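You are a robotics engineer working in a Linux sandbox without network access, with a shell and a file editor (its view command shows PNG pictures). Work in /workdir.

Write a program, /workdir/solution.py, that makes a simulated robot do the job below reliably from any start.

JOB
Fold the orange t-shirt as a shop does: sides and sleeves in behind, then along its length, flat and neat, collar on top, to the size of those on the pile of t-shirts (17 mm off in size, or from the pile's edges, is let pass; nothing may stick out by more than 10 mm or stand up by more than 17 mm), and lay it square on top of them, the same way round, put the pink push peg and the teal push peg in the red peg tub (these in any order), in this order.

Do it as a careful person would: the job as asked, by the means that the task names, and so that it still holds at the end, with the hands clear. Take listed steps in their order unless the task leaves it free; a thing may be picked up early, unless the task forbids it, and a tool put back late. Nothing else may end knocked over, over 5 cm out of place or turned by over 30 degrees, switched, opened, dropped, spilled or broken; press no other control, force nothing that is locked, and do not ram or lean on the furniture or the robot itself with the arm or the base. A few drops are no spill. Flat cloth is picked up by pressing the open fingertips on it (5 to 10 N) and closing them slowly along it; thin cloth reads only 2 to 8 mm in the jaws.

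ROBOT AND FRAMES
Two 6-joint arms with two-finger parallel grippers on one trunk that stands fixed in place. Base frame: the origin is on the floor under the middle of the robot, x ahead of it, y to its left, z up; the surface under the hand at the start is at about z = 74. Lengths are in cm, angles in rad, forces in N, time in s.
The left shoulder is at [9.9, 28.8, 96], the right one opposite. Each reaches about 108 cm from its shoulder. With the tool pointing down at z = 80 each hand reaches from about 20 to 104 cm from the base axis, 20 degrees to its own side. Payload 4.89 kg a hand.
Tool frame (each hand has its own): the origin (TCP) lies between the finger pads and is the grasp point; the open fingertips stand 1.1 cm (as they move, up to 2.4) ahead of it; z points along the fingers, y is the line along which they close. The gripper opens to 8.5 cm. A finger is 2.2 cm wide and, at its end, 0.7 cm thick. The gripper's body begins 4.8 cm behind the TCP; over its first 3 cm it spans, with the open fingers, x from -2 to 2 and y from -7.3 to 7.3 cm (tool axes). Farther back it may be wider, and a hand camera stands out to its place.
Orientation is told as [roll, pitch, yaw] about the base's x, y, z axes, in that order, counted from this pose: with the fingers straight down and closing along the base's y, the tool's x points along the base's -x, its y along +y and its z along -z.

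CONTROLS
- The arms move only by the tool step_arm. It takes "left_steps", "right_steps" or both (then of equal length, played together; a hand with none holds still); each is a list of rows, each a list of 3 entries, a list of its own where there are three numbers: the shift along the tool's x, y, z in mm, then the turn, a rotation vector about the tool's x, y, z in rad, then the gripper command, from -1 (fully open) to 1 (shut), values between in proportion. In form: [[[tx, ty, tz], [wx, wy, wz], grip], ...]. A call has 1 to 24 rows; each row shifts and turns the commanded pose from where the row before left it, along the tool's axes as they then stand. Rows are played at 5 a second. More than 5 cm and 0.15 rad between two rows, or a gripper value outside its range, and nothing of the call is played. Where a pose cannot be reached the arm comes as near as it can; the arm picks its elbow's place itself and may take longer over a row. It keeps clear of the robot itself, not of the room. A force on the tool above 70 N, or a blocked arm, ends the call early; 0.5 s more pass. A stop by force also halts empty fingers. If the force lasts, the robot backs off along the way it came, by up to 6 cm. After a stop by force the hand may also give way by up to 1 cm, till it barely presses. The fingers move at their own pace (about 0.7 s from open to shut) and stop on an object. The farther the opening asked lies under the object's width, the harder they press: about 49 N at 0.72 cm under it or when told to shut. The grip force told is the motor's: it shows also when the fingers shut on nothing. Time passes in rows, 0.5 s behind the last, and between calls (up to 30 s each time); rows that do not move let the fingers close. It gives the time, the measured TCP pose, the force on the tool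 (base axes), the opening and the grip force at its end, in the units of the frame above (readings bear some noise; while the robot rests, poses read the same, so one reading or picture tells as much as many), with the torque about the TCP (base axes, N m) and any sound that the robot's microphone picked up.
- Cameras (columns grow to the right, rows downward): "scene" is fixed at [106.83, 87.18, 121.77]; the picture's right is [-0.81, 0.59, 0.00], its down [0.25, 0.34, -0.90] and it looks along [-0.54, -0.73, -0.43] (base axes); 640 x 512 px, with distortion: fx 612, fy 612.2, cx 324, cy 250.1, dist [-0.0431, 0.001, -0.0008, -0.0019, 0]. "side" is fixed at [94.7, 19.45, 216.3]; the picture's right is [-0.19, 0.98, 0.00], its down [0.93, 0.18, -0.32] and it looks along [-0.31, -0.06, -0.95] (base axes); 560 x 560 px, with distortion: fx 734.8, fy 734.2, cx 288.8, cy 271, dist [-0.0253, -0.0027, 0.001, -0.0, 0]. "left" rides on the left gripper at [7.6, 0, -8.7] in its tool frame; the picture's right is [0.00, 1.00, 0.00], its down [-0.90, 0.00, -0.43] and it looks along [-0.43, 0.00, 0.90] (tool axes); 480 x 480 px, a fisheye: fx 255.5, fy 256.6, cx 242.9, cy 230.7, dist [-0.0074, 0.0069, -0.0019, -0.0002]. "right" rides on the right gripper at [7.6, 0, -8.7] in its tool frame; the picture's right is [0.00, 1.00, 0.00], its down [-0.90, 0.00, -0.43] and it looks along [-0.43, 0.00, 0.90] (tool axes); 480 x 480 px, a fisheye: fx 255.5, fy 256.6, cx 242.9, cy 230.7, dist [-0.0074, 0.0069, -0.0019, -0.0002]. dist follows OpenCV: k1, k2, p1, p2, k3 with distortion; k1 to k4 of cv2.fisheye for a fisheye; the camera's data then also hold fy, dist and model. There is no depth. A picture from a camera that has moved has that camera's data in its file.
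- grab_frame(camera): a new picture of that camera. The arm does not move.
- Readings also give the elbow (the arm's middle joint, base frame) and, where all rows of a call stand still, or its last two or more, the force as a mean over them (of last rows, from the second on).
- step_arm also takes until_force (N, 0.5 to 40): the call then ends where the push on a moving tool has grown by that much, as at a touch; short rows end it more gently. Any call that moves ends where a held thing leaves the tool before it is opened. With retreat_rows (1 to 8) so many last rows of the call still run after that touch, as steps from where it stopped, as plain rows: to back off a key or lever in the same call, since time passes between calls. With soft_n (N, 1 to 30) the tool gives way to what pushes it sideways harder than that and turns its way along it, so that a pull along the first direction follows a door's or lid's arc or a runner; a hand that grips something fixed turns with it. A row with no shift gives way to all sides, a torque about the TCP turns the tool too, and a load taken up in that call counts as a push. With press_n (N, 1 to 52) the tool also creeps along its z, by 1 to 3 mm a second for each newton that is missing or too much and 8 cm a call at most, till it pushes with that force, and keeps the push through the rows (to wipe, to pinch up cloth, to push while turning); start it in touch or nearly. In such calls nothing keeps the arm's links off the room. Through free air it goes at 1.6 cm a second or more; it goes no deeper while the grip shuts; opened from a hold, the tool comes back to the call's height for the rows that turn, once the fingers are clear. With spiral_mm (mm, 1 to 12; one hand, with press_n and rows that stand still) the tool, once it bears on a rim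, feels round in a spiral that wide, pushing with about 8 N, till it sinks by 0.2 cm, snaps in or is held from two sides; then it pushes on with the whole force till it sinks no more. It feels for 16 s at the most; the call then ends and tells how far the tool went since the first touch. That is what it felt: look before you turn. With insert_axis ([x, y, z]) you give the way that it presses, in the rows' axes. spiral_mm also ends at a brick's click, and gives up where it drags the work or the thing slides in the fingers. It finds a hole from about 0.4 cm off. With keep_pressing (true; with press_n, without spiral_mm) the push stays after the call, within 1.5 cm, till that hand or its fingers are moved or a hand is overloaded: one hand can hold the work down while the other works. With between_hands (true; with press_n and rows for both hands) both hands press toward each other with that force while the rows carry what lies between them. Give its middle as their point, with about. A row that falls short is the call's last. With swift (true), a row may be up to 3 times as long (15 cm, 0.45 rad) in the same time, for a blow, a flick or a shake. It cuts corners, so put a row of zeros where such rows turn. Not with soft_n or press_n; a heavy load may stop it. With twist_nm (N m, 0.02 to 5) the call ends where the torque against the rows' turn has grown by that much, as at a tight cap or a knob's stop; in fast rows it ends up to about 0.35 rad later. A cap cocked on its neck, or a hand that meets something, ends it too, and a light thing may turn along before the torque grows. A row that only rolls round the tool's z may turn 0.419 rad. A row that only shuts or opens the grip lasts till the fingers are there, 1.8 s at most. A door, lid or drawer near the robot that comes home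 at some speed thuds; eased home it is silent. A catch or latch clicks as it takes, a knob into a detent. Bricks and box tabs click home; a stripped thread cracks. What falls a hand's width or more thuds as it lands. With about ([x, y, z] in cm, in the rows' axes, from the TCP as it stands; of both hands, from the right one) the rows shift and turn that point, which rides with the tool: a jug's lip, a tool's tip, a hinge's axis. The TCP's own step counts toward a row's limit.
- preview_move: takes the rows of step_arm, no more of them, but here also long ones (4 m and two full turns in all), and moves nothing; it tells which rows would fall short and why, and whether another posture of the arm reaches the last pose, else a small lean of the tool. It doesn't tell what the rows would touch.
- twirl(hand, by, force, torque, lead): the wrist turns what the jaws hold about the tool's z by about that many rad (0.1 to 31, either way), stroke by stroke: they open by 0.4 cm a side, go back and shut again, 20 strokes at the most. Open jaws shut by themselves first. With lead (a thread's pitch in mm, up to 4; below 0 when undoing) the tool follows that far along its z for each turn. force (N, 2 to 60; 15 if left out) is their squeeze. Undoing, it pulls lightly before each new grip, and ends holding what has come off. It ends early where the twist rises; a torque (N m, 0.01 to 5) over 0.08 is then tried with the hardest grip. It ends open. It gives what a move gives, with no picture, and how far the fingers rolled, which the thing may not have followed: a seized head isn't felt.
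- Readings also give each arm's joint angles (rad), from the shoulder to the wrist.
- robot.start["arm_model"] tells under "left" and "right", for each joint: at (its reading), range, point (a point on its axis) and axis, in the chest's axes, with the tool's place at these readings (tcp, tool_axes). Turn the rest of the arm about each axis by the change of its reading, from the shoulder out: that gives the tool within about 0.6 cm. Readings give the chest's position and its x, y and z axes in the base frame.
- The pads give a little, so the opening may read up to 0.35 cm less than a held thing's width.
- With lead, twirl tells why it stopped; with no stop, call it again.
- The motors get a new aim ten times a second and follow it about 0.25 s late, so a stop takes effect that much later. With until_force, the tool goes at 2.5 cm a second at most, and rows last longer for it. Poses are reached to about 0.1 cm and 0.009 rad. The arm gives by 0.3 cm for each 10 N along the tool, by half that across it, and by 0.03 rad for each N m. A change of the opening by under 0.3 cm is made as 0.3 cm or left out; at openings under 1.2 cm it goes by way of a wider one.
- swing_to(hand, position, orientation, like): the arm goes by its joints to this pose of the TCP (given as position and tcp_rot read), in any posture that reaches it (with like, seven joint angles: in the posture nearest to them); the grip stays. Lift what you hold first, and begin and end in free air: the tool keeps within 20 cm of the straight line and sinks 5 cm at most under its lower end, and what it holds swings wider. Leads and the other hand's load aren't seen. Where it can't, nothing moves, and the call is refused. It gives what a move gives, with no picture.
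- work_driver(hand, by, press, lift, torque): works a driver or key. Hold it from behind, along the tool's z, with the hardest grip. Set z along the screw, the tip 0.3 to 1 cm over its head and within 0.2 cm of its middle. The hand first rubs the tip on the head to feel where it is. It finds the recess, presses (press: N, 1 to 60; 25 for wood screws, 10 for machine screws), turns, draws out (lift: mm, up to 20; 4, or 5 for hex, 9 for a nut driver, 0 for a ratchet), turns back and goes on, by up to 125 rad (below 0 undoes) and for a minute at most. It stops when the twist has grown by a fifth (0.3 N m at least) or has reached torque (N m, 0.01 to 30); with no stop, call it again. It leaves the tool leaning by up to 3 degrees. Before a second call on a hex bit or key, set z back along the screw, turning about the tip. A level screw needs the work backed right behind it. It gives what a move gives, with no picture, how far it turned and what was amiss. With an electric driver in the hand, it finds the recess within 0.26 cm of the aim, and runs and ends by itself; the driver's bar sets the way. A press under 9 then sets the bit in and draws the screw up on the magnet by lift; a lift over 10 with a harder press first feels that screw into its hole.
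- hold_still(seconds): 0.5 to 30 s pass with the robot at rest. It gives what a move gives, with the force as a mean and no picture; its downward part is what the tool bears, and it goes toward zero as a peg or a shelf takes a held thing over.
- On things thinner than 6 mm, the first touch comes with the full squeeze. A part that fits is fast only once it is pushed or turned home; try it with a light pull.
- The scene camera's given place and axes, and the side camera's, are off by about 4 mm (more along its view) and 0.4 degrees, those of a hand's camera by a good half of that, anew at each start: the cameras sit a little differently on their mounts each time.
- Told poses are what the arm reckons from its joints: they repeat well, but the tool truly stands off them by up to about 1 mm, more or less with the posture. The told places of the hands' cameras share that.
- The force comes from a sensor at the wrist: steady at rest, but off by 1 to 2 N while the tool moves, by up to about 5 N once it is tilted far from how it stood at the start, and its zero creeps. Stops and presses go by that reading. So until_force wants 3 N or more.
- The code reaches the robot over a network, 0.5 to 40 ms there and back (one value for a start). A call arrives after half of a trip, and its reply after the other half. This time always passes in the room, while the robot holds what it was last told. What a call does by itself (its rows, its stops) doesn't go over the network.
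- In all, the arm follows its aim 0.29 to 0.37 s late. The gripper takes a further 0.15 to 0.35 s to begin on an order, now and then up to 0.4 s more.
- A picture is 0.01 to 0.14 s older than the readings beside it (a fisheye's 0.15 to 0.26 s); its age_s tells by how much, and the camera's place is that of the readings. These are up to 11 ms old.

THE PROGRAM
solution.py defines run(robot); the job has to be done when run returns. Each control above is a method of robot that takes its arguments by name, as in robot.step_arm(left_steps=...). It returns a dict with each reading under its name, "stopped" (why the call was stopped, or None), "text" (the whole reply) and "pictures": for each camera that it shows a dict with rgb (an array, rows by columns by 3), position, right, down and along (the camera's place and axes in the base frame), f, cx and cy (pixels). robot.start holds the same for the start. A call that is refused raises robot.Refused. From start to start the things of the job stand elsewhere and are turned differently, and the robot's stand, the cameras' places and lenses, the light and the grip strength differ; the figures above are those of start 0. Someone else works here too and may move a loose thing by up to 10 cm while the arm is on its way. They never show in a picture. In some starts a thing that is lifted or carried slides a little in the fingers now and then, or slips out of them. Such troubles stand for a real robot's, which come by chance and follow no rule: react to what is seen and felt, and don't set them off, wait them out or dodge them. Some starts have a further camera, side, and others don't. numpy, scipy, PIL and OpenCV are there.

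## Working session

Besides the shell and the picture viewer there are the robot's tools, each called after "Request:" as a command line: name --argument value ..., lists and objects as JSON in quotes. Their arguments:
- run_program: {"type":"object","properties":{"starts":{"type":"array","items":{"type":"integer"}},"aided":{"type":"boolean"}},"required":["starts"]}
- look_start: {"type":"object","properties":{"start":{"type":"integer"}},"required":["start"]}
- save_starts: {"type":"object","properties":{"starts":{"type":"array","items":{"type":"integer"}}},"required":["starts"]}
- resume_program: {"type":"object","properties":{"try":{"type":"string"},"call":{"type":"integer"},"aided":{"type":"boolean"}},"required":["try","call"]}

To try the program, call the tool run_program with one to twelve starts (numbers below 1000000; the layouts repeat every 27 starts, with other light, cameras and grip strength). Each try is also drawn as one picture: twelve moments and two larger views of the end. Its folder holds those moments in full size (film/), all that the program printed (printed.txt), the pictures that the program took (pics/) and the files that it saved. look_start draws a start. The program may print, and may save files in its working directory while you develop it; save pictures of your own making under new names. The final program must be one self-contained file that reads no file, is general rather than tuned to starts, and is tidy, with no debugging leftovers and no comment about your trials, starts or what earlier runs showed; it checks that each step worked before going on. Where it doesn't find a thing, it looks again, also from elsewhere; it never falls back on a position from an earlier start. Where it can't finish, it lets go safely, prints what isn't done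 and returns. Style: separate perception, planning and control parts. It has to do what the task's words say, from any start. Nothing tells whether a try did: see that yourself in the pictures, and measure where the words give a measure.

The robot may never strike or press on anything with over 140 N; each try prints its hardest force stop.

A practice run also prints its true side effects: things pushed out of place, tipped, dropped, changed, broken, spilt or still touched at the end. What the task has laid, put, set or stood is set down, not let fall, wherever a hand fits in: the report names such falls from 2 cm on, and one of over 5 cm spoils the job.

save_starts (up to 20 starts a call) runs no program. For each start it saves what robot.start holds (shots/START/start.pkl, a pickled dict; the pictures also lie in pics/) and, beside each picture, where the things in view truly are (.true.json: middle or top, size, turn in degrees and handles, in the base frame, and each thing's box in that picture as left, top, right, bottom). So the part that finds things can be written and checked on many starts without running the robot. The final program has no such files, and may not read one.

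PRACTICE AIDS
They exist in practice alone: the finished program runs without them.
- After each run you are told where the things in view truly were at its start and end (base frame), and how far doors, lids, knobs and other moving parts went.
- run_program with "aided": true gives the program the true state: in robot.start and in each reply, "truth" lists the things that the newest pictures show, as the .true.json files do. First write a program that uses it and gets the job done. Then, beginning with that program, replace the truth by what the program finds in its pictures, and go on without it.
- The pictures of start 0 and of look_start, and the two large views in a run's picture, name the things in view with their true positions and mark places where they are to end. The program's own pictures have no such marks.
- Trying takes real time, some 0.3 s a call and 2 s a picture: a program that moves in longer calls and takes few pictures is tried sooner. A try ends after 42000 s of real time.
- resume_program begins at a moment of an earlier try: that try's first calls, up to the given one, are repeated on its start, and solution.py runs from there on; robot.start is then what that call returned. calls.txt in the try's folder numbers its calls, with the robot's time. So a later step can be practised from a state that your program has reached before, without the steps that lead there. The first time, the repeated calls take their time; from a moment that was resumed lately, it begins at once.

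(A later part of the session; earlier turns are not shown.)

```bash
cd /workdir; cat src/a_base.py src/b_see.py
```

```text
"""Folds a t-shirt, lays it on the pile and puts two pegs in their tub.

The shirt is lifted by one fold line and laid on its face with the collar just over the table's edge,
the other side is turned in and the hem is laid on the collar. Both hands then take all layers at
the table's edge and lay the packet front up on the pile, which is slid into their reach and back
if need be. Lengths are in cm, angles in rad.
"""
from collections import namedtuple
from contextlib import suppress
from functools import partial
from itertools import product

import cv2
import numpy as np
from scipy.optimize import least_squares
from scipy.spatial import cKDTree
from scipy.spatial.transform import Rotation
from scipy.stats import theilslopes

HANDS = ("left", "right")
SIDE = {"left": 1, "right": -1}
OTHER = {"left": "right", "right": "left"}
UP = np.array([0.0, 0.0, 1.0])
UPRIGHT = np.zeros(3)
TABLE = 74.0
TIP = 2.4            # shut fingertips ahead of the TCP
WIDE = 8.5           # full opening

# The shirt's outline: u from the hem to the collar, v from its middle line.
HALF_SHIRT = np.array([(0, 16.65), (26, 16.6), (24.8, 20.4), (34.7, 25.3), (42.6, 9.5), (45, 5.5), (43.3, 0)])
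SHIRT = np.vstack([HALF_SHIRT, HALF_SHIRT[-2::-1] * (1, -1)])
FOLD = 9.4           # side folds, from the middle line

# low and high are the heights between which a thing's colour shows, top is its whole height.
Kind = namedtuple("Kind", "colour length width low high top")
KINDS = {"pile": Kind("blue", 22.9, 18.9, 5.0, 5.6, 6.2), "tub": Kind("red", 14.0, 13.0, 0.5, 4.9, 5.0),
         "pink peg": Kind("pink", 9.0, 2.0, 0.1, 1.6, 1.7), "teal peg": Kind("teal", 9.0, 2.0, 0.1, 1.6, 1.7)}
TOPPED_PILE = Kind("orange", 22.5, 18.7, 6.6, 8.0, 9.0)
PEGS = ("pink peg", "teal peg")


class Trouble(Exception):
    """A step cannot be done, or did not work."""


class Lost(Trouble):
    """A hand no longer holds its load."""


# ================================================================ geometry

def heading(yaw):
    return np.array([np.cos(yaw), np.sin(yaw), 0.0])


def bearing(vector):
    return float(np.arctan2(vector[1], vector[0]))


def wrap(angle, period=2 * np.pi):
    return (angle + period / 2) % period - period / 2


def turned(axis, angle):
    return Rotation.from_rotvec(angle * axis).as_matrix()


class Frame:
    """A level frame: u runs along its yaw, v to the left of that."""

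    def __init__(self, origin, yaw, z=TABLE):
        self.o = np.array([origin[0], origin[1], z], float)
        self.yaw = float(yaw)
        self.u = heading(yaw)
        self.v = heading(yaw + np.pi / 2)

    def at(self, u, v=0.0, z=0.0):
        return self.o + u * self.u + v * self.v + z * UP

    def moved(self, u, v=0.0, turn=0.0):
        return Frame(self.at(u, v), self.yaw + turn, self.o[2])

    def world(self, points):
        points = np.asarray(points, float)
        return self.o[:2] + points[..., :1] * self.u[:2] + points[..., 1:2] * self.v[:2]

    def local(self, points):
        return (np.asarray(points, float)[..., :2] - self.o[:2]) @ np.array([self.u[:2], self.v[:2]]).T


class Box(namedtuple("Box", "frame length width top")):
    """An upright box on the table, with its frame in the middle."""

    def outline(self):
        return self.frame.world(np.array([(1, 1), (-1, 1), (-1, -1), (1, -1)]) * (self.length / 2, self.width / 2))

    def distance(self, points):
        beside = np.maximum(abs(self.frame.local(points)) - (self.length / 2, self.width / 2), 0)
        above = np.maximum(points[..., 2] - TABLE - self.top, 0) if points.shape[-1] > 2 else 0
        return np.hypot(np.linalg.norm(beside, axis=-1), above)


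def along_outline(outline, spacing=1.0):
    return np.vstack([np.linspace(a, b, int(np.linalg.norm(b - a) / spacing) + 1, endpoint=False)
                      for a, b in zip(outline, np.roll(outline, -1, 0))])


def hull(points):
    return cv2.convexHull(np.asarray(points, np.float32))[:, 0]


def room(outline, boxes):
    """Least distance between a polygon and some boxes; zero where they overlap."""
    border, polygon = along_outline(outline), np.asarray(outline, np.float32)
    return min((0.0 if cv2.pointPolygonTest(polygon, box.frame.o[:2].tolist(), False) > 0 else box.distance(border).min()
                for box in boxes), default=np.inf)


def displacement(box, other):
    """How far a box is from another; a turn counts with the way of a point 12 cm from its middle."""
    return np.linalg.norm(box.frame.o - other.frame.o) + 12 * abs(wrap(box.frame.yaw - other.frame.yaw, np.pi))


def half_folded(side):
    """Outline of the shirt with only this side still open."""
    return np.vstack([HALF_SHIRT, [(45, -5.5), (42.6, -FOLD), (0, -FOLD)]]) * (1, side)


# ================================================================ perception

# Hue from and to (degrees), least saturation and least brightness, with the table's colour taken as white.
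COLOURS = {"orange": (9, 34, 0.36, 0.4), "red": (-13, 9, 0.45, 0.2), "pink": (-75, -14, 0.14, 0.4),
           "teal": (160, 205, 0.35, 0.25), "blue": (207, 250, 0.4, 0.25)}


def pixel_rays(camera):
    """The direction in which each pixel of a fisheye looks, in the base frame."""
    rows, columns = np.indices(camera["rgb"].shape[:2])
    x, y = (columns - camera["cx"]) / camera["f"], (rows - camera["cy"]) / camera["fy"]
    radius = angle = np.maximum(np.hypot(x, y), 1e-9)
    for _ in range(3):
        angle = radius / np.polyval([*camera["dist"][::-1], 1], angle ** 2)
    local = np.dstack([x * np.sin(angle) / radius, y * np.sin(angle) / radius, np.cos(angle)])
    return local @ np.array([camera["right"], camera["down"], camera["along"]])


def grown(mask, pixels):
    return cv2.dilate(mask.astype(np.uint8), np.ones((2 * pixels + 1, 2 * pixels + 1), np.uint8)) > 0


class Picture:
    """A picture of a hand's camera, sorted by colour."""

    def __init__(self, camera):
        self.place = np.array(camera["position"], float)
        rays = pixel_rays(camera)
        self.slopes = rays[..., :2] / np.maximum(-rays[..., 2:], 1e-3)
        self.x, self.y = np.moveaxis(self.ground(Ellipsis, 0), -1, 0)
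        self.near = (30 < self.x) & (self.x < 115) & (abs(self.y) < 74)
        rgb = cv2.GaussianBlur(np.asarray(camera["rgb"], np.float32), (0, 0), 0.6)
        pale = self.near & (rgb.min(2) > 0.55 * rgb.max(2)) & (rgb.min(2) > 70)
        white = np.median(rgb[pale], 0) if pale.any() else np.float32([255, 255, 255])
        hue, self.saturation, self.value = cv2.split(cv2.cvtColor(rgb / white, cv2.COLOR_RGB2HSV))
        self.hue = (hue + 90) % 360 - 90
        self.table = (self.saturation < 0.3) & (self.value > 0.45)
        self.dark = self.value < 0.3
        patches = cv2.connectedComponents((self.dark & (self.saturation < 0.6) | (self.value < 0.1)).astype(np.uint8))[1]
        self.gripper = grown(np.isin(patches, patches[-30, 200:280]) & (patches > 0), 6)

    def ground(self, pixels, height):
        """Where the rays of these pixels meet the level that lies this high over the table."""
        return self.place[:2] + self.slopes[pixels] * (self.place[2] - TABLE - height)

    def mask(self, colour):
        first, last, saturation, value = COLOURS[colour]
        return self.near & (first < self.hue) & (self.hue <= last) & (self.saturation > saturation) & (self.value > value)

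    def blobs(self, mask, least=40):
        """The border pixels (rows, columns) of each patch of a mask, the largest first."""
        borders = cv2.findContours(mask.astype(np.uint8), cv2.RETR_EXTERNAL, cv2.CHAIN_APPROX_NONE)[0]
        borders = sorted((border for border in borders if cv2.contourArea(border) > least), key=cv2.contourArea, reverse=True)
        return [(border[:, 0, 1], border[:, 0, 0]) for border in borders]


def table_edge(pictures):
    """Points of the table's near edge, as a frame on it that points across the table."""
    points = []
    for picture in pictures:
        beyond = grown(~picture.table & ~grown(picture.table | picture.dark, 1), 3)
        for pixels in picture.blobs(picture.table & picture.near, 5000):
            points.append(picture.ground(pixels, 0)[beyond[pixels]])
    x, y = np.vstack([*points, np.empty((0, 2))]).T
    cells = np.round(y / 2)
    nearest = np.array([(2 * cell, x[cells == cell].min()) for cell in np.unique(cells)]).reshape(-1, 2)
    support = [abs(nearest[:, 1] - value) < 1.2 for value in nearest[:, 1]]
    along = nearest[max(support, key=np.sum, default=[])]
    if len(along) < 18:
        raise Trouble("the table's edge is not seen")
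    slope = theilslopes(along[:, 1], along[:, 0])[0]
    return Frame((np.median(along[:, 1] - slope * along[:, 0]), 0), -np.arctan(slope))


def find_box(pictures, name, kind):
    """The patch of a kind's colour whose footprint has the kind's size, as a box."""
    found = []
    for picture in pictures:
        mask = picture.mask(kind.colour)
        for pixels in picture.blobs(cv2.morphologyEx(mask.astype(np.uint8), cv2.MORPH_CLOSE, np.ones((5, 5), np.uint8))):
            area, footprint = cv2.intersectConvexConvex(*(hull(picture.ground(pixels, z)) for z in (kind.low, kind.high)))
            if area < 0.5 * kind.length * kind.width:
                continue
            centre, (length, width), degrees = cv2.minAreaRect(footprint)
            if width > length:
                length, width, degrees = width, length, degrees + 90
            error = max(abs(length - kind.length), abs(width - kind.width))
            box = Box(Frame(centre, wrap(np.radians(degrees), np.pi)), kind.length, kind.width, kind.top)
            if error < 1.2 + 0.08 * kind.length:
                filled = mask[box.distance(picture.ground(Ellipsis, kind.high)) < 0.01].mean()
                if filled > 0.35:
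                    found.append((error - filled, box))
    if not found:
        raise Trouble(f"the {name} is not seen")
    return min(found, key=lambda pair: pair[0])[1]


def shows(picture, edge, kind, box):
    """Whether a kind's colour is seen within a box, and hardly at all around it."""
    mask = cv2.morphologyEx(picture.mask(kind.colour).astype(np.uint8), cv2.MORPH_OPEN, np.ones((3, 3), np.uint8)) > 0
    mask &= edge.local(picture.ground(Ellipsis, kind.low))[..., 0] > 0
    off = np.min([box.distance(picture.ground(mask, z)) for z in (kind.low, kind.high)], axis=0)
    return np.sum(off < 0.9) > max(60, 0.9 * np.sum(off < 4))


def cloth_outline(pictures, edge, height, everywhere=False):
    """Points where the shirt borders on the bare table, or with everywhere on anything but the gripper."""
    points = [np.empty((0, 2))]
    for picture in pictures:
        on_table = edge.local(picture.ground(Ellipsis, 0))[..., 0] > 0.4
        beside = ~picture.gripper if everywhere else grown(picture.table, 2)
        for pixels in picture.blobs(picture.mask("orange") & on_table, 600):
            points.append(picture.ground(pixels, height)[(beside & ~grown(~on_table, 2))[pixels]])
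    return np.vstack(points)


def align(points, outline, guess):
    """The frame near a guess in which the outline fits the points, and the share of it that is then met."""
    if len(points) < 100:
        return guess, 0.0
    model = along_outline(outline, 0.05)
    tree, sample = cKDTree(model), points[::max(1, len(points) // 500)]
    middle = model.mean(0)

    def frame(change):
        return guess.moved(*(middle + change[:2]), change[2] / 20).moved(*-middle)

    change = np.zeros(3)
    for scale in (3.0, 0.4):
        change = least_squares(lambda c: tree.query(frame(c).local(sample))[0], change,
                               loss="cauchy", f_scale=scale, diff_step=None, xtol=1e-3, ftol=1e-4).x
    met = cKDTree(frame(change).local(points)).query(model[::10])[0] < 0.8
    return frame(change), float(met.mean())


def follows(points, outline):
    """Whether most of the points lie on an outline."""
    return np.sum(cKDTree(along_outline(outline, 0.2)).query(points)[0] > 1.5) <= 0.3 * len(points)


def find_shirt(points):
    """The frame of the shirt as it lies spread out."""
    if len(points) >= 100:
        centre = (points.min(0) + points.max(0)) / 2
        frame, met = max((align(points, SHIRT, Frame(centre, yaw).moved(-22.5)) for yaw in (-0.5, 0, 0.5)), key=lambda fit: fit[1])
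        if met > 0.6:
            return frame
    raise Trouble("the shirt is not seen lying flat with its collar away")


def straight_edge(points, frame, span, offset, play=3.0):
    """The edge that runs along a frame's u within the span, near v = offset, as a line v(u)."""
    u, v = frame.local(points).T
    near = (span[0] < u) & (u < span[1]) & (abs(v - offset) < play)
    cells = np.floor(2 * u[near])
    seen = np.unique(cells)
    if len(seen) < span[1] - span[0]:
        raise Trouble("an edge of the shirt is not where it should be")
    places, middles = (seen + 0.5) / 2, np.array([np.median(v[near][cells == cell]) for cell in seen])
    slope = theilslopes(middles, places)[0]
    return np.poly1d([slope, np.median(middles - slope * places)])


def on_line(frame, line):
    return frame.moved(0, line(0), np.arctan(line[1]))


def end_edge(points, frame):
    """The edge across the frame's origin, as a line u(v)."""
    return -straight_edge(points, frame.moved(0, 0, np.pi / 2), (-7, 7), 0, 4.5)


# The open side's distance from the middle line at the hem, and a frame on the cuff whose v points out of the cloth.
HalfFolded = namedtuple("HalfFolded", "frame side hem cuff")
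# A frame in the middle of one end, that end as a line u(v), and the width as a line w(u).
Strip = namedtuple("Strip", "frame end width")


def measure_half_folded(points, guess, side):
    frame, met = align(points, half_folded(side), guess)
    if met < 0.4:
        raise Trouble("the shirt did not come down flat")
    frame = on_line(frame, straight_edge(points, frame, (2, 36), -side * FOLD)).moved(0, side * FOLD)
    frame = frame.moved(end_edge(points, frame)(0))
    hem = side * straight_edge(points, frame, (0.8, 6), side * 15, 3.5)(2.2)
    inner, outer = HALF_SHIRT[2:4] * (1, side)
    cuff = frame.moved(*(inner + outer) / 2, bearing(side * (outer - inner)))
    return HalfFolded(frame, side, hem, on_line(cuff, straight_edge(points, cuff, (-3.5, 3.5), 0)))


def measure_strip(points, guess, length):
    left, right = (straight_edge(points, guess, (3, length), side * FOLD, 6) for side in (1, -1))
    frame = on_line(guess, (left + right) / 2)
    end = end_edge(points, frame)
    return Strip(frame.moved(end(0)), end - end(0), left - right)
```

```bash
cd /workdir; cat src/c_arm.py src/d_fold.py
```

```text
# ================================================================ planning: the arms

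STRETCH = 80.0       # shoulder to wrist, with the elbow still bent
TWIST = 2.95         # travel of the last joint to either side


class Pose(namedtuple("Pose", "tip yaw tilt width")):
    """A hand: place of the shut fingertips, yaw (the camera is behind it, the jaws close across it),
    tilt (a level vector: where the fingers point, times their angle) and opening."""

    @classmethod
    def from_axes(cls, tip, axes, width, near_yaw):
        tilt = heading(bearing(axes[:, 2])) * np.arccos(np.clip(-axes[2, 2], -1, 1))
        yaw = bearing(turned(np.cross(UP, tilt), 1) @ -axes[:, 0])
        return cls(tip, near_yaw + wrap(yaw - near_yaw), tilt, width)

    def axes(self):
        (x, y, _), ahead = self.tilt, heading(self.yaw)
        return turned(np.array([y, -x, 0]), 1) @ np.column_stack([-ahead, heading(self.yaw + np.pi / 2), -UP])

    def blend(self, other, share):
        return Pose(*(a + share * (b - a) for a, b in zip(self, other)))

    def shifted(self, vector):
        return self._replace(tip=self.tip + vector)

    def opened(self, width):
        return self._replace(width=width)

    def heel(self):
        """How far the fingertips' corners stand below their middle."""
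        return 1.1 * abs(np.sin(self.tilt @ heading(self.yaw))) * UP


def shortening(width):
    """How far open fingertips stand behind shut ones."""
    return 1.3 * (width / WIDE) ** 2.3


def shoulder(hand):
    return np.array([6.0, 42.0 * SIDE[hand], 96.0])


def outward(hand, point):
    return heading(bearing(point - shoulder(hand)))


def distance(hand, point):
    return float(np.linalg.norm((point - shoulder(hand))[:2]))


def nearer_hand(point):
    return min(HANDS, key=lambda hand: distance(hand, point))


Posture = namedtuple("Posture", "stretch twist plane links")


def posture(hand, pose):
    """Solves the arm for a pose; links are capsules (end, end, radius)."""
    side, base = SIDE[hand], shoulder(hand)
    x, y, z = pose.axes().T
    tcp = pose.tip - TIP * z
    wrist = tcp - 24.2 * z
    plane = bearing(wrist - base) + side * np.arcsin(min(13.4 / distance(hand, wrist), 1))
    ahead, normal = heading(plane), side * heading(plane + np.pi / 2)
    hinge = side * np.cross(z, normal)
    hinge /= np.linalg.norm(hinge)
    knuckle = wrist - 10 * hinge
    forearm = knuckle + 12.7 * normal
    out, rise = (forearm - base) @ ahead, forearm[2] - base[2]
    stretch = np.hypot(out, rise)
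    lift = np.arctan2(rise, out) + np.arccos(min((stretch ** 2 + 42.5 ** 2 - 39.2 ** 2) / (85 * stretch), 1))
    elbow = base + 42.5 * (np.cos(lift) * ahead + np.sin(lift) * UP)
    links = [(base - 13.8 * normal, elbow - 13.8 * normal, 5.6), (elbow - 13.8 * normal, elbow + 2 * normal, 6.0),
             (elbow, forearm, 4.3), (forearm + 3 * normal, knuckle, 4.2), (knuckle - 4 * hinge, wrist, 4.2),
             (wrist - 4 * z, tcp - 8 * z, 4.2), (tcp - 8 * z, tcp + z, 2.5),
             (tcp - 7 * z - 5 * y, tcp - 7 * z + 5 * y, 2.2), (tcp - 10 * z - 6 * x, tcp - 9 * z + 8.5 * x, 2.2)]
    return Posture(stretch, np.arctan2(x @ np.cross(z, hinge), -x @ hinge), plane, links)


def arm_gap(left, right):
    share = np.linspace(0, 1, 9)[:, None]
    points = [np.vstack([a + share * (b - a) for a, b, _ in arm.links]) for arm in (left, right)]
    radii = [np.repeat([radius for _, _, radius in arm.links], 9) for arm in (left, right)]
    apart = np.linalg.norm(points[0][:, None] - points[1][None], axis=2)
    return float((apart - radii[0][:, None] - radii[1][None]).min())


def hand_room(pose, boxes):
    """Least distance of fingers, knuckles, body and camera, taken as balls, from some boxes."""
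    half = pose.width / 2
    pairs = [(half + 0.1, -0.9 - shortening(pose.width), 0.8), (half + 1.0, -4.6, 1.4), (4.6 + 0.16 * half, -8.9, 1.9)]
    balls = np.array([(0, side * y, z, radius) for y, z, radius in pairs for side in (1, -1)]
                     + [(0, 0, -12, 4.0), (7.6, 0, -12.5, 2.6)])
    centres = pose.tip + balls[:, :3] @ pose.axes().T
    return min(((box.distance(centres) - balls[:, 3]).min() for box in boxes), default=np.inf)


def interpolate(now, keys, step=4.6):
    """Poses of both hands, one row apart, from now through the keys (each hand -> Pose)."""
    path = [now]
    for key in keys:
        goal, rows = {**now, **key}, 1
        for hand in key:
            way, lean = (np.linalg.norm(a - b) for a, b in ((goal[hand].tip, now[hand].tip), (goal[hand].tilt, now[hand].tilt)))
            rows = max(rows, way / step, way / 4.6 + 0.5 * lean, np.hypot(goal[hand].yaw - now[hand].yaw, lean) / 0.135)
        rows = int(np.ceil(rows - 0.01))
        path += [{hand: now[hand].blend(goal[hand], (row + 1) / rows) for hand in HANDS} for row in range(rows)]
        now = goal
    return path


def fault(path, boxes=(), margin=0.0):
    """Why the arms cannot take up these pairs of poses, or None."""
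    for poses in path:
        arms = [posture(hand, poses[hand]) for hand in HANDS]
        if any(arm.stretch > STRETCH + 1.3 or abs(arm.twist) > TWIST + 0.08 for arm in arms):
            return "a hand would get out of reach"
        if arm_gap(*arms) < 2.5 + margin:
            return "the arms would meet"
        if any(hand_room(pose, boxes) < 0.1 + 0.4 * margin for pose in poses.values()):
            return "a hand would knock against something"
    return None


def reachable(hand, pose, level=False):
    """The pose, leant from the shoulder as far as the arm needs. With level, both fingertips stay equally high."""
    radial, plane = outward(hand, pose.tip), posture(hand, pose).plane
    skew = wrap(bearing(radial) - pose.yaw, np.pi)
    for extra in np.arange(0, 1.3, 0.025):
        yaw = pose.yaw + (np.clip(skew, -extra, extra) if level else 0)
        yaw = float(np.clip(yaw, plane - TWIST + 0.05, plane + TWIST - 0.05))
        tilt = pose.tilt + extra * radial
        if level:
            tilt = heading(yaw) * (pose.tilt @ heading(pose.yaw) + extra * np.sign(heading(yaw) @ radial))
        trial = Pose(pose.tip, yaw, tilt, pose.width)
        trial = trial.shifted(trial.heel())
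        if posture(hand, trial).stretch <= STRETCH:
            if np.linalg.norm(tilt) > 1.0 or (tilt @ heading(yaw) > 0.7 and pose.tip[2] < TABLE + 5):
                break
            return trial
    raise Trouble(f"the {hand} hand cannot reach {np.round(pose.tip).tolist()}")


def fitted(poses, level=False):
    """Poses of both hands, leant as far as the arms need to get there and to stay clear of each other."""
    poses = {hand: reachable(hand, pose, level) for hand, pose in poses.items()}
    arms = {hand: posture(hand, pose) for hand, pose in poses.items()}
    for _ in range(8):
        options = [(arm_gap(*arms.values()) + 0.15, None, None, None)]
        if options[0][0] > 5.0:
            break
        for hand, turn in product(HANDS, np.arange(0, 2 * np.pi, np.pi if level else np.pi / 2)):
            pose = poses[hand]._replace(tilt=poses[hand].tilt + 0.06 * heading(poses[hand].yaw + turn))
            arm = posture(hand, pose)
            if arm.stretch <= STRETCH and abs(arm.twist) <= TWIST and np.linalg.norm(pose.tilt) < 0.9:
                options.append((arm_gap(arm, arms[OTHER[hand]]), hand, pose, arm))
        _, hand, pose, arm = max(options, key=lambda option: option[0])
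        if hand is None:
            break
        poses[hand], arms[hand] = pose.shifted(pose.heel() - poses[hand].heel()), arm
    return poses


def displaced(poses, vector):
    return fitted({hand: pose.shifted(vector - pose.heel()) for hand, pose in poses.items()})


def resting(hand):
    return Pose(np.array([52.0, 54.0 * SIDE[hand], TABLE + 28]), 0.0, UPRIGHT, WIDE)


def vantage(hand, point, height=26.0, width=WIDE):
    """A pose from which the hand's camera looks down on a point, from as near above it as the arm gets."""
    tip = np.array([point[0] + 6.0, point[1], TABLE + height])
    tip -= outward(hand, tip) * max(0.0, distance(hand, tip) - 88)
    return reachable(hand, Pose(tip, 0.0, UPRIGHT, width))


# ================================================================ planning: the folds

SHOULDER_GRIP, HEM_GRIP = 40.6, 2.0
ON_TABLE = 38.0      # length of the turned shirt that stays on the table; the collar end hangs over the edge

# The hands take the cloth at grip and move by slide along inward as they close; the rest are lists of poses.
Fold = namedtuple("Fold", "grip inward slide lift lay release")
Transfer = namedtuple("Transfer", "approach close lift lay release")
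Flip = namedtuple("Flip", "collar_hand side target")


def workable(boxes, make, *arguments, margin=1.0):
    """The moves of a fold, or None if the arms cannot play them."""
    try:
        fold = make(*arguments)
        path = interpolate(displaced(fold.grip, 11 * UP), [fold.grip, *fold.lift, *fold.lay, *fold.release])
    except Trouble as e:  #D
        WHY.append(make.__name__+str(e)); return None  #D
    except Trouble:
        return None
    WHY.append(make.__name__+str(fault(path, boxes, margin)))  #D
    return None if fault(path, boxes, margin) else fold
WHY=[]  #D


def letting_go(poses, width, way, track):
    """Opens the jaws where they are and takes them off the cloth along a track of (way, height)."""
    opened = {hand: pose.opened(width) for hand, pose in poses.items()}
    return [displaced(opened, along * way + height * UP) for along, height in [(0, 0.05), (0.05, 0.1), (0.1, 0.15), *track]]


def flip_moves(shirt, flip):
    """Lifts the shirt by one fold line, turns it round and lays it on its face with that side on top."""
    k = PAR['A']; line_v, jaws, roll, bulge, drag = k.get('a', 9.9), k.get('jaws', 3.2), k.get('roll', 0.4), k.get('bulge', 0.5), k.get('drag', 1.5)
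    collar_hand, side, target = flip
    spin = SIDE[collar_hand]
    middle, (tip_u, tip_v) = (SHOULDER_GRIP + HEM_GRIP) / 2, HALF_SHIRT[3]
    shirt = shirt.moved(middle, side * line_v, side * k.get('taper', 0.025)).moved(-middle, -side * line_v)
    first, last = shirt.yaw, wrap(target.yaw - np.pi) + spin * np.pi

    def both(pivot, yaw, z, trail=0.0, width=0.0, splay=0.0):
        line = Frame(pivot, yaw)
        tilt = side * trail * line.v
        return fitted({collar_hand: Pose(line.at(SHOULDER_GRIP - tip_u, 0, z), yaw - spin * np.pi, tilt - splay * line.u, width),
                       OTHER[collar_hand]: Pose(line.at(HEM_GRIP - tip_u, 0, z), yaw, tilt, width)}, width > 0)

    length = tip_v + line_v - jaws / 2
    lift = [both(shirt.at(tip_u - back, side * (line_v - inward)), first, z) for back, inward, z in ((0, 2, 7), (1, 8, 20))]
    hung, landing = shirt.at(middle - 3, side * (line_v - 12)), target.at(tip_u, side * (tip_v + drag + 1))
    unturned = 0.25 * spin
    centre = landing - (tip_u - middle) * heading(last - unturned)
    for t in np.linspace(0, 1, 9):
        yaw = first + (last - unturned - first) * t
        pivot = hung + (centre - hung) * t ** 2 - (4 * np.sin(np.pi * t), 0, 0) + (tip_u - middle) * heading(yaw)
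        lift.append(both(pivot, yaw, length + 2, splay=0.3 * t))
    lay = []
    for t in (0, 0.12, 0.25, 0.42, 0.6, 0.8, 0.92, 1):
        lead = bulge * np.sin(np.pi * t) ** 0.7
        across = tip_v - length * t - lead + drag * (1 - t) + 0.4 * t
        lay.append(both(target.at(tip_u, side * across), last - unturned * max(0, 0.8 - t / 0.3),
                        length * (1 - t) + lead / 2 + 1.3 * t, roll * t ** 2, splay=0.3 * (1 - t / 2)))
    grip = both(shirt.at(tip_u, side * line_v), first, 0.6, 0, jaws)
    return Fold(grip, -side * shirt.v, 0.0, lift, lay, letting_go(lay[-1], 2.2, -side * target.v, [(1.6, 2.5), (2, 8)]))


def flap_moves(shirt, hem_hand):
    """Takes the open side by its hem corner and its cuff and turns it over onto the back."""
    k = PAR['B']; jaws, inset, roll, over, along = k.get('jaws', 2.8), k.get('inset', -0.7), k.get('roll', 0.5), k.get('over', 0.0), k.get('along', 0)
    peak, end, track, wide = k.get('peak', 0.9), k.get('end', 1.3), k.get('track', [(4.5, 1.2), (5.5, 4), (5.5, 8)]), k.get('wide', 2.6)
    frame, side = shirt.frame, shirt.side
    margin, taken = (inset + 0.6, 0) if along else (inset + 0.7 + jaws / 2, jaws / 2)
    skew = wrap(shirt.cuff.yaw - frame.yaw, np.pi)
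    cuff_u, cuff_v = frame.local(shirt.cuff.at(side * k.get('up', 2.5), -margin))
    holds = {hem_hand: (2.2, shirt.hem - margin, 0.0, k.get('f0', 8.2)), OTHER[hem_hand]: (cuff_u, side * cuff_v, skew, k.get('f1', 9.8))}
    yaw = wrap(frame.yaw - np.pi) + along * side * np.pi / 2

    def both(out, up, z, trail, width=0.0):
        poses = {}
        for hand, (u, v, turn, fold) in holds.items():
            radius = v - taken - fold
            across = fold - over * (1 - out) / 2 + out * radius + (taken if width else 0)
            poses[hand] = Pose(frame.at(u, side * across, up * radius + z), yaw + turn * out, side * trail * roll * frame.v, width)
        return fitted(poses, width > 0)

    lift = [both(0.85, 0.45 * peak, 0.3, 0.1), both(0.45, 0.85 * peak, 0.5, 0.3), both(0, peak, 0.8, 0.6)]
    high = k.get('high', 0)
    lay = [both(-0.45, 0.75 * peak, 1.0, 1), both(-0.8, max(high, 0.35 * peak), 1.1, 1), both(-np.sqrt(1 - high ** 2), high, end, 1)]
    return Fold(both(1, 0, 0.6, 0, jaws), -side * frame.v, taken, lift, lay, letting_go(lay[-1], wide, -side * frame.v, track))


def abreast(frame, u, z, spread, pitch=0.0, width=0.0, leans=(0.28, 0.28), skew=0.0):
    """Both hands side by side across a frame that points away from the robot, cameras outward.
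    They pitch with the fingers toward u, and lean with the fingers toward each other."""
    poses = {}
    for (hand, side), lean in zip(SIDE.items(), leans):
        yaw = frame.yaw - side * np.pi / 2
        axes = turned(frame.v, -pitch) @ turned(frame.u, -side * lean) @ Pose(None, yaw, UPRIGHT, width).axes()
        poses[hand] = Pose.from_axes(frame.at(u + skew * side * spread, side * spread, z), axes, width, yaw)
    return fitted(poses, width > 0 and pitch == 0)


def halving_moves(strip):
    """Takes the hem and lays it on the collar end."""
    k = PAR['C']; jaws, inset, pitch, peak = k.get('jaws', 2.8), k.get('inset', -0.8), k.get('pitch', 0.65), k.get('peak', 0.85)
    hem_end, track, end = k.get('hem', 38.6), k.get('track', [(3.5, 1.2), (4.5, 4), (4.5, 8)]), k.get('end', 1.9)
    away = Frame(strip.frame.o, wrap(strip.frame.yaw - np.pi))
    spread, margin = min(strip.width(1), 2 * FOLD) / 2 - k.get('side', 2.0), inset + 0.7 + jaws / 2
    crease = hem_end / 2
    radius = crease - margin - jaws / 2
    arc = [abreast(away, radius * np.cos(t) - crease, radius * np.sin(t) * (1 - (1 - peak) * abs(np.sin(t)) ** 0.5) + end * t / np.pi,
                   spread, pitch * min(1, t / 2.4), skew=strip.end[1] * (1 - t / np.pi))
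           for t in np.radians([18, 42, 66, 90, 114, 138, 160, 180])]
    grip = abreast(away, -margin, 1.3, spread, 0, jaws, skew=strip.end[1])
    return Fold(grip, -away.u, jaws / 2, arc[:4], arc[4:], letting_go(arc[-1], k.get('wide', 2.6), -away.u, track))


def transfer_moves(packet, edge, pile, deeper=0.0):
    """Scoops up the packet's collar end at the table's edge, lets it hang and lays it front up on the pile."""
    k = PAR['T']; pitch, leans, drag, last = k.get('pitch', np.interp(edge.o[0], (41, 46), (0.67, 0.72))), k.get('leans', (0.2, 0.2)), k.get('drag', 3.5), k.get('last', 0.0)
    away = Frame(packet.frame.o, wrap(packet.frame.yaw - np.pi))
    depth = edge.local(away.o)[0] / (away.u @ edge.u)
    away, skew = away.moved(-depth), np.tan(away.yaw - edge.yaw)
    spread = np.clip(packet.width(depth), 16.5, 20) / 2 - k.get('side', 1.2)

    def scoop(u, z, width):
        """The pose with the lower fingertip at this place, counted from the table's edge."""
        back = shortening(width)
        return abreast(away, u + back * np.sin(pitch) + width / 2 * np.cos(pitch), z - back * np.cos(pitch) + width / 2 * np.sin(pitch),
                       spread, pitch, width, leans, skew)

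    low, bite = k.get('low', 3.8), k.get('bite', 0.9) + deeper
    approach = [scoop(-7.0, 0, WIDE), scoop(-6.0, -low, WIDE), scoop(-0.9, -low, WIDE)]
    close = [scoop(-0.6, -0.9, 6.5), scoop(-0.5, 0.5, 4.2), scoop(bite / 2 - 0.2, 0.7, 2.4), scoop(bite, 0.7, 1.2), *[scoop(bite, 0.7, 0.0)] * 3]
    length = depth - 1.75
    top = Frame(pile.frame.o, pile.frame.yaw, TABLE + pile.top).moved(-11.2)
    lift = [abreast(away, depth - length * np.cos(t), 0.7 + length * np.sin(t), spread, pitch * (1 - t / 1.9), 0, leans) for t in (0.3, 0.7, 1.1, 1.5)]
    lift += [abreast(frame, u, z, spread, 0.15, 0, leans) for frame, u, z in ((away, depth, length + pile.top + 4), (top, -2.5, length + 4))]
    lay = [abreast(top, -2.5, length - drag + 0.5, spread, 0.1, 0, leans)]
    for t in np.radians([80, 62, 44, 26, 12]):
        lay.append(abreast(top, (length - drag) * np.cos(t) - 0.5, (length - drag) * np.sin(t) + 1.2 * np.cos(t), spread, last * np.cos(t), 0, leans))
    lay.append(abreast(top, length - k.get('short', 0.6), k.get('end', 1.3), spread, last, 0, leans))
    release = letting_go(lay[-1], k.get('wide', 3.4), top.u, k.get('track', [(4.0, 1.4), (4.5, 4), (3.5, 9)]))
    return Transfer(approach, close, lift, lay, release)


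def plan_flap(shirt, boxes, margin=1.0):
    hands = sorted(HANDS, key=lambda hand: distance(hand, shirt.frame.at(2, shirt.side * 10)))
    return next(filter(None, (workable(boxes, flap_moves, shirt, hand, margin=margin) for hand in hands)), None)
```

```bash
cd /workdir; cat src/e_plan.py src/f_arms.py
```

```text
# ================================================================ planning: pile and pegs

SPARE_REACH = 2.5    # what the left hand can do beyond its easy reach
PEG_SQUEEZE = 1.45   # opening asked for on a peg
PEG_ROOM = 2.5       # between a peg and the shirt

Push = namedtuple("Push", "hand keys after swept")


def out_of_reach(pile):
    """By how much the pile is too far for the left hand to help lay the shirt on it with ease."""
    return max(distance("left", pile.frame.at(8.5, 8.2)) - 98.5, distance("left", pile.frame.at(-13.5, 8.2)) - 97.0, 0.0)


def slid(pile, side, length, slip, bend):
    """The pile after a push on one side (0 to 3; 0 is the near one) along an arc that slants and bends to the left."""
    frame = pile.frame
    way = length * heading(frame.yaw + side * np.pi / 2 + slip + bend * length / 2)
    return pile._replace(frame=Frame(frame.o + way, frame.yaw + bend * length))


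def push_moves(pile, side, length, slip, bend, boxes):
    """Two open fingertips, leant so as to touch only the lowest shirt, push the pile along an arc."""
    piles = [slid(pile, side, share * length, slip, bend) for share in (0, 0.33, 0.67, 1)]
    frames = [box.frame.moved(0, 0, side * np.pi / 2) for box in piles]
    track = [frames[0].moved(-2.6), *frames, frames[-1].moved(-2.5)]
    half = (pile.width if side % 2 else pile.length) / 2
    for lean, roll, hand in product((0.45, 0.25, 0.1, 0.0), (0.0, 0.13), HANDS[::-1]):
        back, z = half + 1.1 * np.cos(lean) - 1.3 * np.sin(lean), 0.4 + 1.1 * np.sin(lean) - 1.3 * np.cos(lean) + 4.6 * roll
        roll *= np.sign(frames[0].v @ outward(hand, pile.frame.o))
        offset = np.clip(-half * slip - 80 * bend, -1.5, 1.5) - 10 * roll
        plane = bearing(frames[0].at(-back) - shoulder(hand))
        over_pile = wrap(frames[0].yaw + np.pi - plane)
        yaw = plane + (over_pile if abs(over_pile) < 2.3 else wrap(frames[0].yaw - plane)) - frames[0].yaw
        low = [Pose(frame.at(-back, offset, z), frame.yaw + yaw, lean * frame.u + roll * frame.v, WIDE) for frame in track]
        if any(posture(hand, pose).stretch > STRETCH for pose in low):
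            continue
        keys = [{hand: pose} for pose in (reachable(hand, low[0].shifted(12 * UP)), *low, reachable(hand, low[-1].shifted(12 * UP)))]
        if not fault(interpolate({OTHER[hand]: resting(OTHER[hand]), **keys[0]}, keys[1:]), boxes, 1.0):
            trail = [frame.at(-back - 2, offset + v)[:2] for frame in track for v in (6, -6)]
            return Push(hand, keys, piles[-1], hull(np.vstack([*(box.outline() for box in piles), trail])))
    return None


def plan_push(pile, miss, edge, boxes):
    """The push that does most to bring miss(pile) to zero, or None if none helps."""
    options, before = [], miss(pile)
    for side, slip, bend in product(range(4), (-0.28, -0.14, 0, 0.14, 0.28), (-0.012, 0, 0.012)):
        for length in np.arange(1.5, 33):
            after = slid(pile, side, length, slip, bend)
            if miss(after) > before or edge.local(after.outline())[:, 0].min() < 1 or room(after.outline(), boxes) < 1.2:
                break
            options.append((miss(after) + length * (0.15 + 0.1 * abs(slip) + 5 * abs(bend)), side, length, slip, bend))
    for cost, *arc in sorted(options)[:200]:
        push = cost < before and push_moves(pile, *arc, boxes)
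        if push:
            return push
    return None


def plan_fetch(pile, edge, boxes):
    """Up to three pushes that bring the pile into both hands' reach, or None."""
    pushes = []
    while out_of_reach(pile) > SPARE_REACH:
        push = len(pushes) < 3 and plan_push(pile, out_of_reach, edge, boxes)
        if not push:
            return None
        pushes.append(push)
        pile = push.after
    return pushes


def peg_grip(hand, peg, boxes, width=4.4):
    """A pose that has the peg between its open fingers, or None."""
    plane = bearing(peg.frame.o - shoulder(hand))
    yaw = plane + wrap(peg.frame.yaw - plane, np.pi)
    for along, turn, opening, lean in product((0, 2.2, -2.2), (0, -np.sign(yaw - plane) * np.pi), (width, 3.2), (0, 0.2, -0.2)):
        pose = Pose(peg.frame.at(along, 0, 0.35 + abs(lean)), yaw + turn, lean * peg.frame.v, opening)
        try:
            keys = [{hand: reachable(hand, pose.shifted(z * UP))} for z in (12, 0)]
        except Trouble:
            return None
        path = interpolate({OTHER[hand]: resting(OTHER[hand]), **keys[0]}, keys[1:], 2)
        if abs(pose.yaw - keys[1][hand].yaw) < 0.01 and np.linalg.norm(keys[1][hand].tilt) < 0.3 and not fault(path, boxes, 0.8):
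            return keys[1][hand]
    return None


def holding_at(hand, grip, peg, goal):
    """The pose that holds the peg at the goal as the grip holds it where it lies."""
    plane = bearing(goal.frame.o - shoulder(hand))
    turn = plane + wrap(grip.yaw + goal.frame.yaw - peg.frame.yaw - plane, np.pi) - grip.yaw
    spin = turned(UP, turn)
    return Pose(goal.frame.o + spin @ (grip.tip - peg.frame.o), grip.yaw + turn, spin @ grip.tilt, PEG_SQUEEZE)


def free_spot(peg, hand, tub, edge, boxes, keep_out):
    """A clear place where this hand can lay a peg, if possible one from which it can be taken to the tub."""
    taker = nearer_hand(tub.frame.o)
    spots = [peg._replace(frame=edge.moved(u, v)) for u in np.arange(8, 50, 3) for v in np.arange(-66, 67, 3)]
    spots = [spot for spot in spots if 40 < distance(hand, spot.frame.o) < 88]
    detour = 20 if len(keep_out) > 1 else 200
    spots.sort(key=lambda spot: np.linalg.norm(spot.frame.o - peg.frame.o) + detour * (distance(taker, spot.frame.o) > 86))
    for spot in spots:
        if (room(spot.outline(), boxes) > 6.5 and all(room(area, [spot]) > 4.5 for area in keep_out)
                and peg_grip(hand, spot, boxes)):
            return spot
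    raise Trouble("there is no free place to lay a peg")


def tub_place(peg, tub, others):
    """Where a peg goes in the tub: lengthwise beside the middle, as far as may be from those in it."""
    places = [peg._replace(frame=tub.frame.moved(0, 0, turn).moved(0, v)) for turn in (0, np.pi / 2) for v in (1.9, -1.9)]
    return max(places, key=lambda place: min(room(place.outline(), others), 1.0))


# ================================================================ planning: the whole

def effort(hand, point):
    """Grows with the lean that a hand needs to get to a point."""
    return max(0.0, distance(hand, point) + 0.009 * (point[2] - TABLE) ** 2 - 90) ** 2


def packet_box(frame):
    """The room that the packet takes, from the frame of the turned shirt."""
    return Box(frame.moved(30), 24, 20, 4)


def flip_options(shirt, edge, things):
    """Places to lay the shirt on its face, collar toward the robot, and which hand takes which end; easiest first."""
    options = []
    for collar_hand, side, y in product(HANDS, (1, -1), shirt.o[1] + np.arange(-21, 22, 1.5)):
        hem_hand, target = OTHER[collar_hand], edge.moved(PAR['A'].get('on', ON_TABLE), y, np.pi)
        outline = target.world(half_folded(side))
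        cost = (effort(collar_hand, shirt.at(SHOULDER_GRIP, side * FOLD)) + 0.05 * (y - 5) ** 2
                + effort(hem_hand, target.at(HEM_GRIP, -side * (FOLD + 2)))
                + 0.5 * effort(hem_hand, target.at(HEM_GRIP, side * 17, 25))
                + 1.5 * (effort("left", target.at(2.3, -7)) + effort("right", target.at(2.3, 7))))
        free = room(outline, [things["tub"], things["pile"]])
        cost += 8 * max(0, 5 - free) ** 2 + sum(25 for name in PEGS if room(outline, [things[name]]) < PEG_ROOM)
        if free > 1.5:
            options.append((cost, Flip(collar_hand, side, target)))
    return [flip for _, flip in sorted(options, key=lambda option: option[0])]


def plan_flip(shirt, edge, things):
    """The easiest way to turn the shirt over after which all the other steps can be done too."""
    boxes, fetches = [things["tub"], things["pile"]], {}
    for flip in flip_options(shirt, edge, things):
        target, side = flip.target, flip.side
        inner, outer = HALF_SHIRT[2:4] * (1, side)
        lying = HalfFolded(target, side, 15.7, target.moved(*(inner + outer) / 2, bearing(side * (outer - inner))))
        if not (workable(boxes, flip_moves, shirt, flip) and plan_flap(lying, boxes)
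                and workable(boxes, halving_moves, Strip(target, np.poly1d([0.0, 0.0]), np.poly1d([2 * FOLD])))):
            continue
        if target.o[1] not in fetches:
            fetches[target.o[1]] = plan_fetch(things["pile"], edge, [things["tub"], packet_box(target)])
        if fetches[target.o[1]] is not None:
            return flip
        WHY.append('fetch')  #D
    raise Trouble("there is no room within reach to turn the shirt over")


# ================================================================ control: the arms

CLOTH = 0.04         # the least that shut jaws read with cloth between them


def grip_command(width):
    return float(np.clip(1 - 2 * width / WIDE, -1, 1))


def row(before, after):
    """The step_arm row that leads from one pose to the next."""
    old, new = before.axes(), after.axes()
    shift = after.tip - before.tip - TIP * (new - old)[:, 2]
    return [(10 * old.T @ shift).tolist(), Rotation.from_matrix(old.T @ new).as_rotvec().tolist(), grip_command(after.width)]


class Arms:
    """Moves the hands through poses and reads them back."""

    def __init__(self, robot):
        self.robot = robot
        self.reading = robot.start
        self.aim = {hand: resting(hand) for hand in HANDS}
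        self.loads = {}          # hand -> the opening under which its load is gone

    def pose(self, hand):
        axes = Rotation.from_euler("xyz", self.reading[hand + "_tcp_rot"]).as_matrix() @ np.diag([-1.0, 1, -1])
        return Pose.from_axes(self.reading[hand + "_position"] + TIP * axes[:, 2], axes, self.aim[hand].width, self.aim[hand].yaw)

    def poses(self):
        return {hand: self.pose(hand) for hand in HANDS}

    def opening(self, hand):
        return self.reading[hand + "_grip_width"]

    def empty_hands(self):
        return [hand for hand, least in self.loads.items() if self.opening(hand) < least]

    def pictures(self, hands=HANDS):
        return [Picture(grab(self, hand)) for hand in hands]  #D
        return [Picture(self.robot.grab_frame(camera=hand)["pictures"][hand]) for hand in hands]

    def call(self, rows, **options):
        try:
            self.reading = self.robot.step_arm(**{hand + "_steps": steps for hand, steps in rows.items()}, **options)
        except self.robot.Refused as refusal:
            raise Trouble(f"a move was refused ({refusal})") from None
        say(self)  #D
        return self.reading["stopped"]

    def miss(self, poses):
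        """How far the hands are from these poses; a turn counts with the way of a point 8 cm off."""
        return max(np.linalg.norm(pose.tip - poses[hand].tip) + 8 * np.linalg.norm(pose.axes() - poses[hand].axes(), 2)
                   for hand, pose in self.poses().items())

    def move(self, keys, step=4.6, **options):
        """Plays poses (hand -> Pose) one after another. Returns whether an until_force touch ended it."""
        hands = [hand for hand in HANDS if any(hand in key for key in keys)]
        path, stalls = interpolate(self.poses(), keys, step), 0
        problem = fault(path[2:], margin=-1.0)
        if problem:
            raise Trouble(problem)
        while len(path) > 1:
            part = path[:25]
            stopped = self.call({hand: [row(a[hand], b[hand]) for a, b in zip(part, part[1:])] for hand in hands}, **options)
            self.aim = part[-1]
            if self.empty_hands() or (self.loads and "held thing left" in (stopped or "")):
                self.loads = {}
                raise Lost("something slipped out of a hand")
            if stopped and "until_force" in options:
                return True
            done = len(part) - 1
            if stopped or self.miss(part[-1]) > 1.5:
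                log('SHORT', '%.1f' % self.miss(part[-1]), len(part) - 1, [l for l in self.reading['text'].splitlines() if not l.startswith(('left_','right_','chest'))])  #D
                done, stalls = min(range(done), key=lambda index: self.miss(part[index])), stalls + 1
                self.aim = part[done]
                if stalls > 2 or "force" in (stopped or "") or self.miss(part[done]) > 6:
                    raise Trouble(f"the arms did not get through a move ({stopped or 'they fell short'})")
            path = interpolate(self.poses(), path[done + 1:], 1.5 * step)
        return False

    def travel(self, goal):
        """Takes empty hands to poses in free air: together if they can, else one after the other."""
        now = self.poses()
        up = {hand: reachable(hand, pose.shifted((TABLE + 13 - pose.tip[2]) * UP)) for hand, pose in now.items() if pose.tip[2] < TABLE + 10.5}
        single = [{hand: pose} for hand, pose in goal.items()]
        aside = [{hand: resting(hand)._replace(yaw=0.5 * (now[hand].yaw + goal.get(hand, now[hand]).yaw) * keep)} for keep in (1, 0) for hand in HANDS]
        for first, then in product([[], *([key] for key in aside), aside[2:], aside[:1:-1]], ([goal], single, single[::-1])):
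            keys = [key for key in (up, *first, *then) if key]
            if not fault(interpolate(now, keys)[2:], margin=0.5):
                return self.move(keys + keys[-1:]) if keys else False
        raise Trouble("there is no free way for the arms")

    def pinch(self, hands, slide, force=7.0):
        """Presses the open fingertips on cloth and closes them slowly along it, while the hands move by slide."""
        start = self.aim[hands[0]].width
        self.call({hand: [[[0, 0, 0], [0, 0, 0], grip_command(start)]] * 4 for hand in hands}, press_n=force)
        widths = [*np.arange(start, 1.3, -0.31), 0.0, 0.0, 0.0]
        rows = {}
        for hand in hands:
            shift = 10 * self.pose(hand).axes().T @ slide / start
            rows[hand] = [[(shift * (before - width) + (0.6 * (-1) ** index, 0, 0)).tolist(), [0, 0, 0], grip_command(width)]
                          for index, (before, width) in enumerate(zip(widths, widths[1:]))]
            self.aim = {**self.aim, hand: self.aim[hand].opened(0.0)}
        self.call(rows, press_n=force)

    def lift(self, keys, step):
        """Carries cloth through poses with both hands. If it escapes, goes back to where it began and returns False."""
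        keys = [self.poses(), *keys]
        self.loads = dict.fromkeys(HANDS, CLOTH)
        try:
            self.move(keys[1:2], step)
            self.move(keys[2:], step)
        except Lost:
            self.move(keys[min(range(len(keys)), key=lambda index: self.miss(keys[index]))::-1], step)
            return False
        self.loads = {}
        return True

    def let_go(self, hands=HANDS):
        """Opens the jaws where they are and lifts the hands off."""
        self.loads = {}
        self.move([{hand: self.pose(hand).shifted(0.1 * UP).opened(max(self.aim[hand].width, 3.0)) for hand in hands}] * 3)
        self.travel({})

    def set_down(self):
        """Lowers whatever the hands hold until it touches, and lets go of it."""
        self.loads = {}
        shut = {hand: pose for hand, pose in self.poses().items() if pose.width < 2}
        if shut:
            sink = min(pose.tip[2] for pose in shut.values()) - TABLE - 0.3
            self.move([{hand: pose.shifted(-sink * UP) for hand, pose in shut.items()}], 2.0, until_force=5)
        self.let_go()
```

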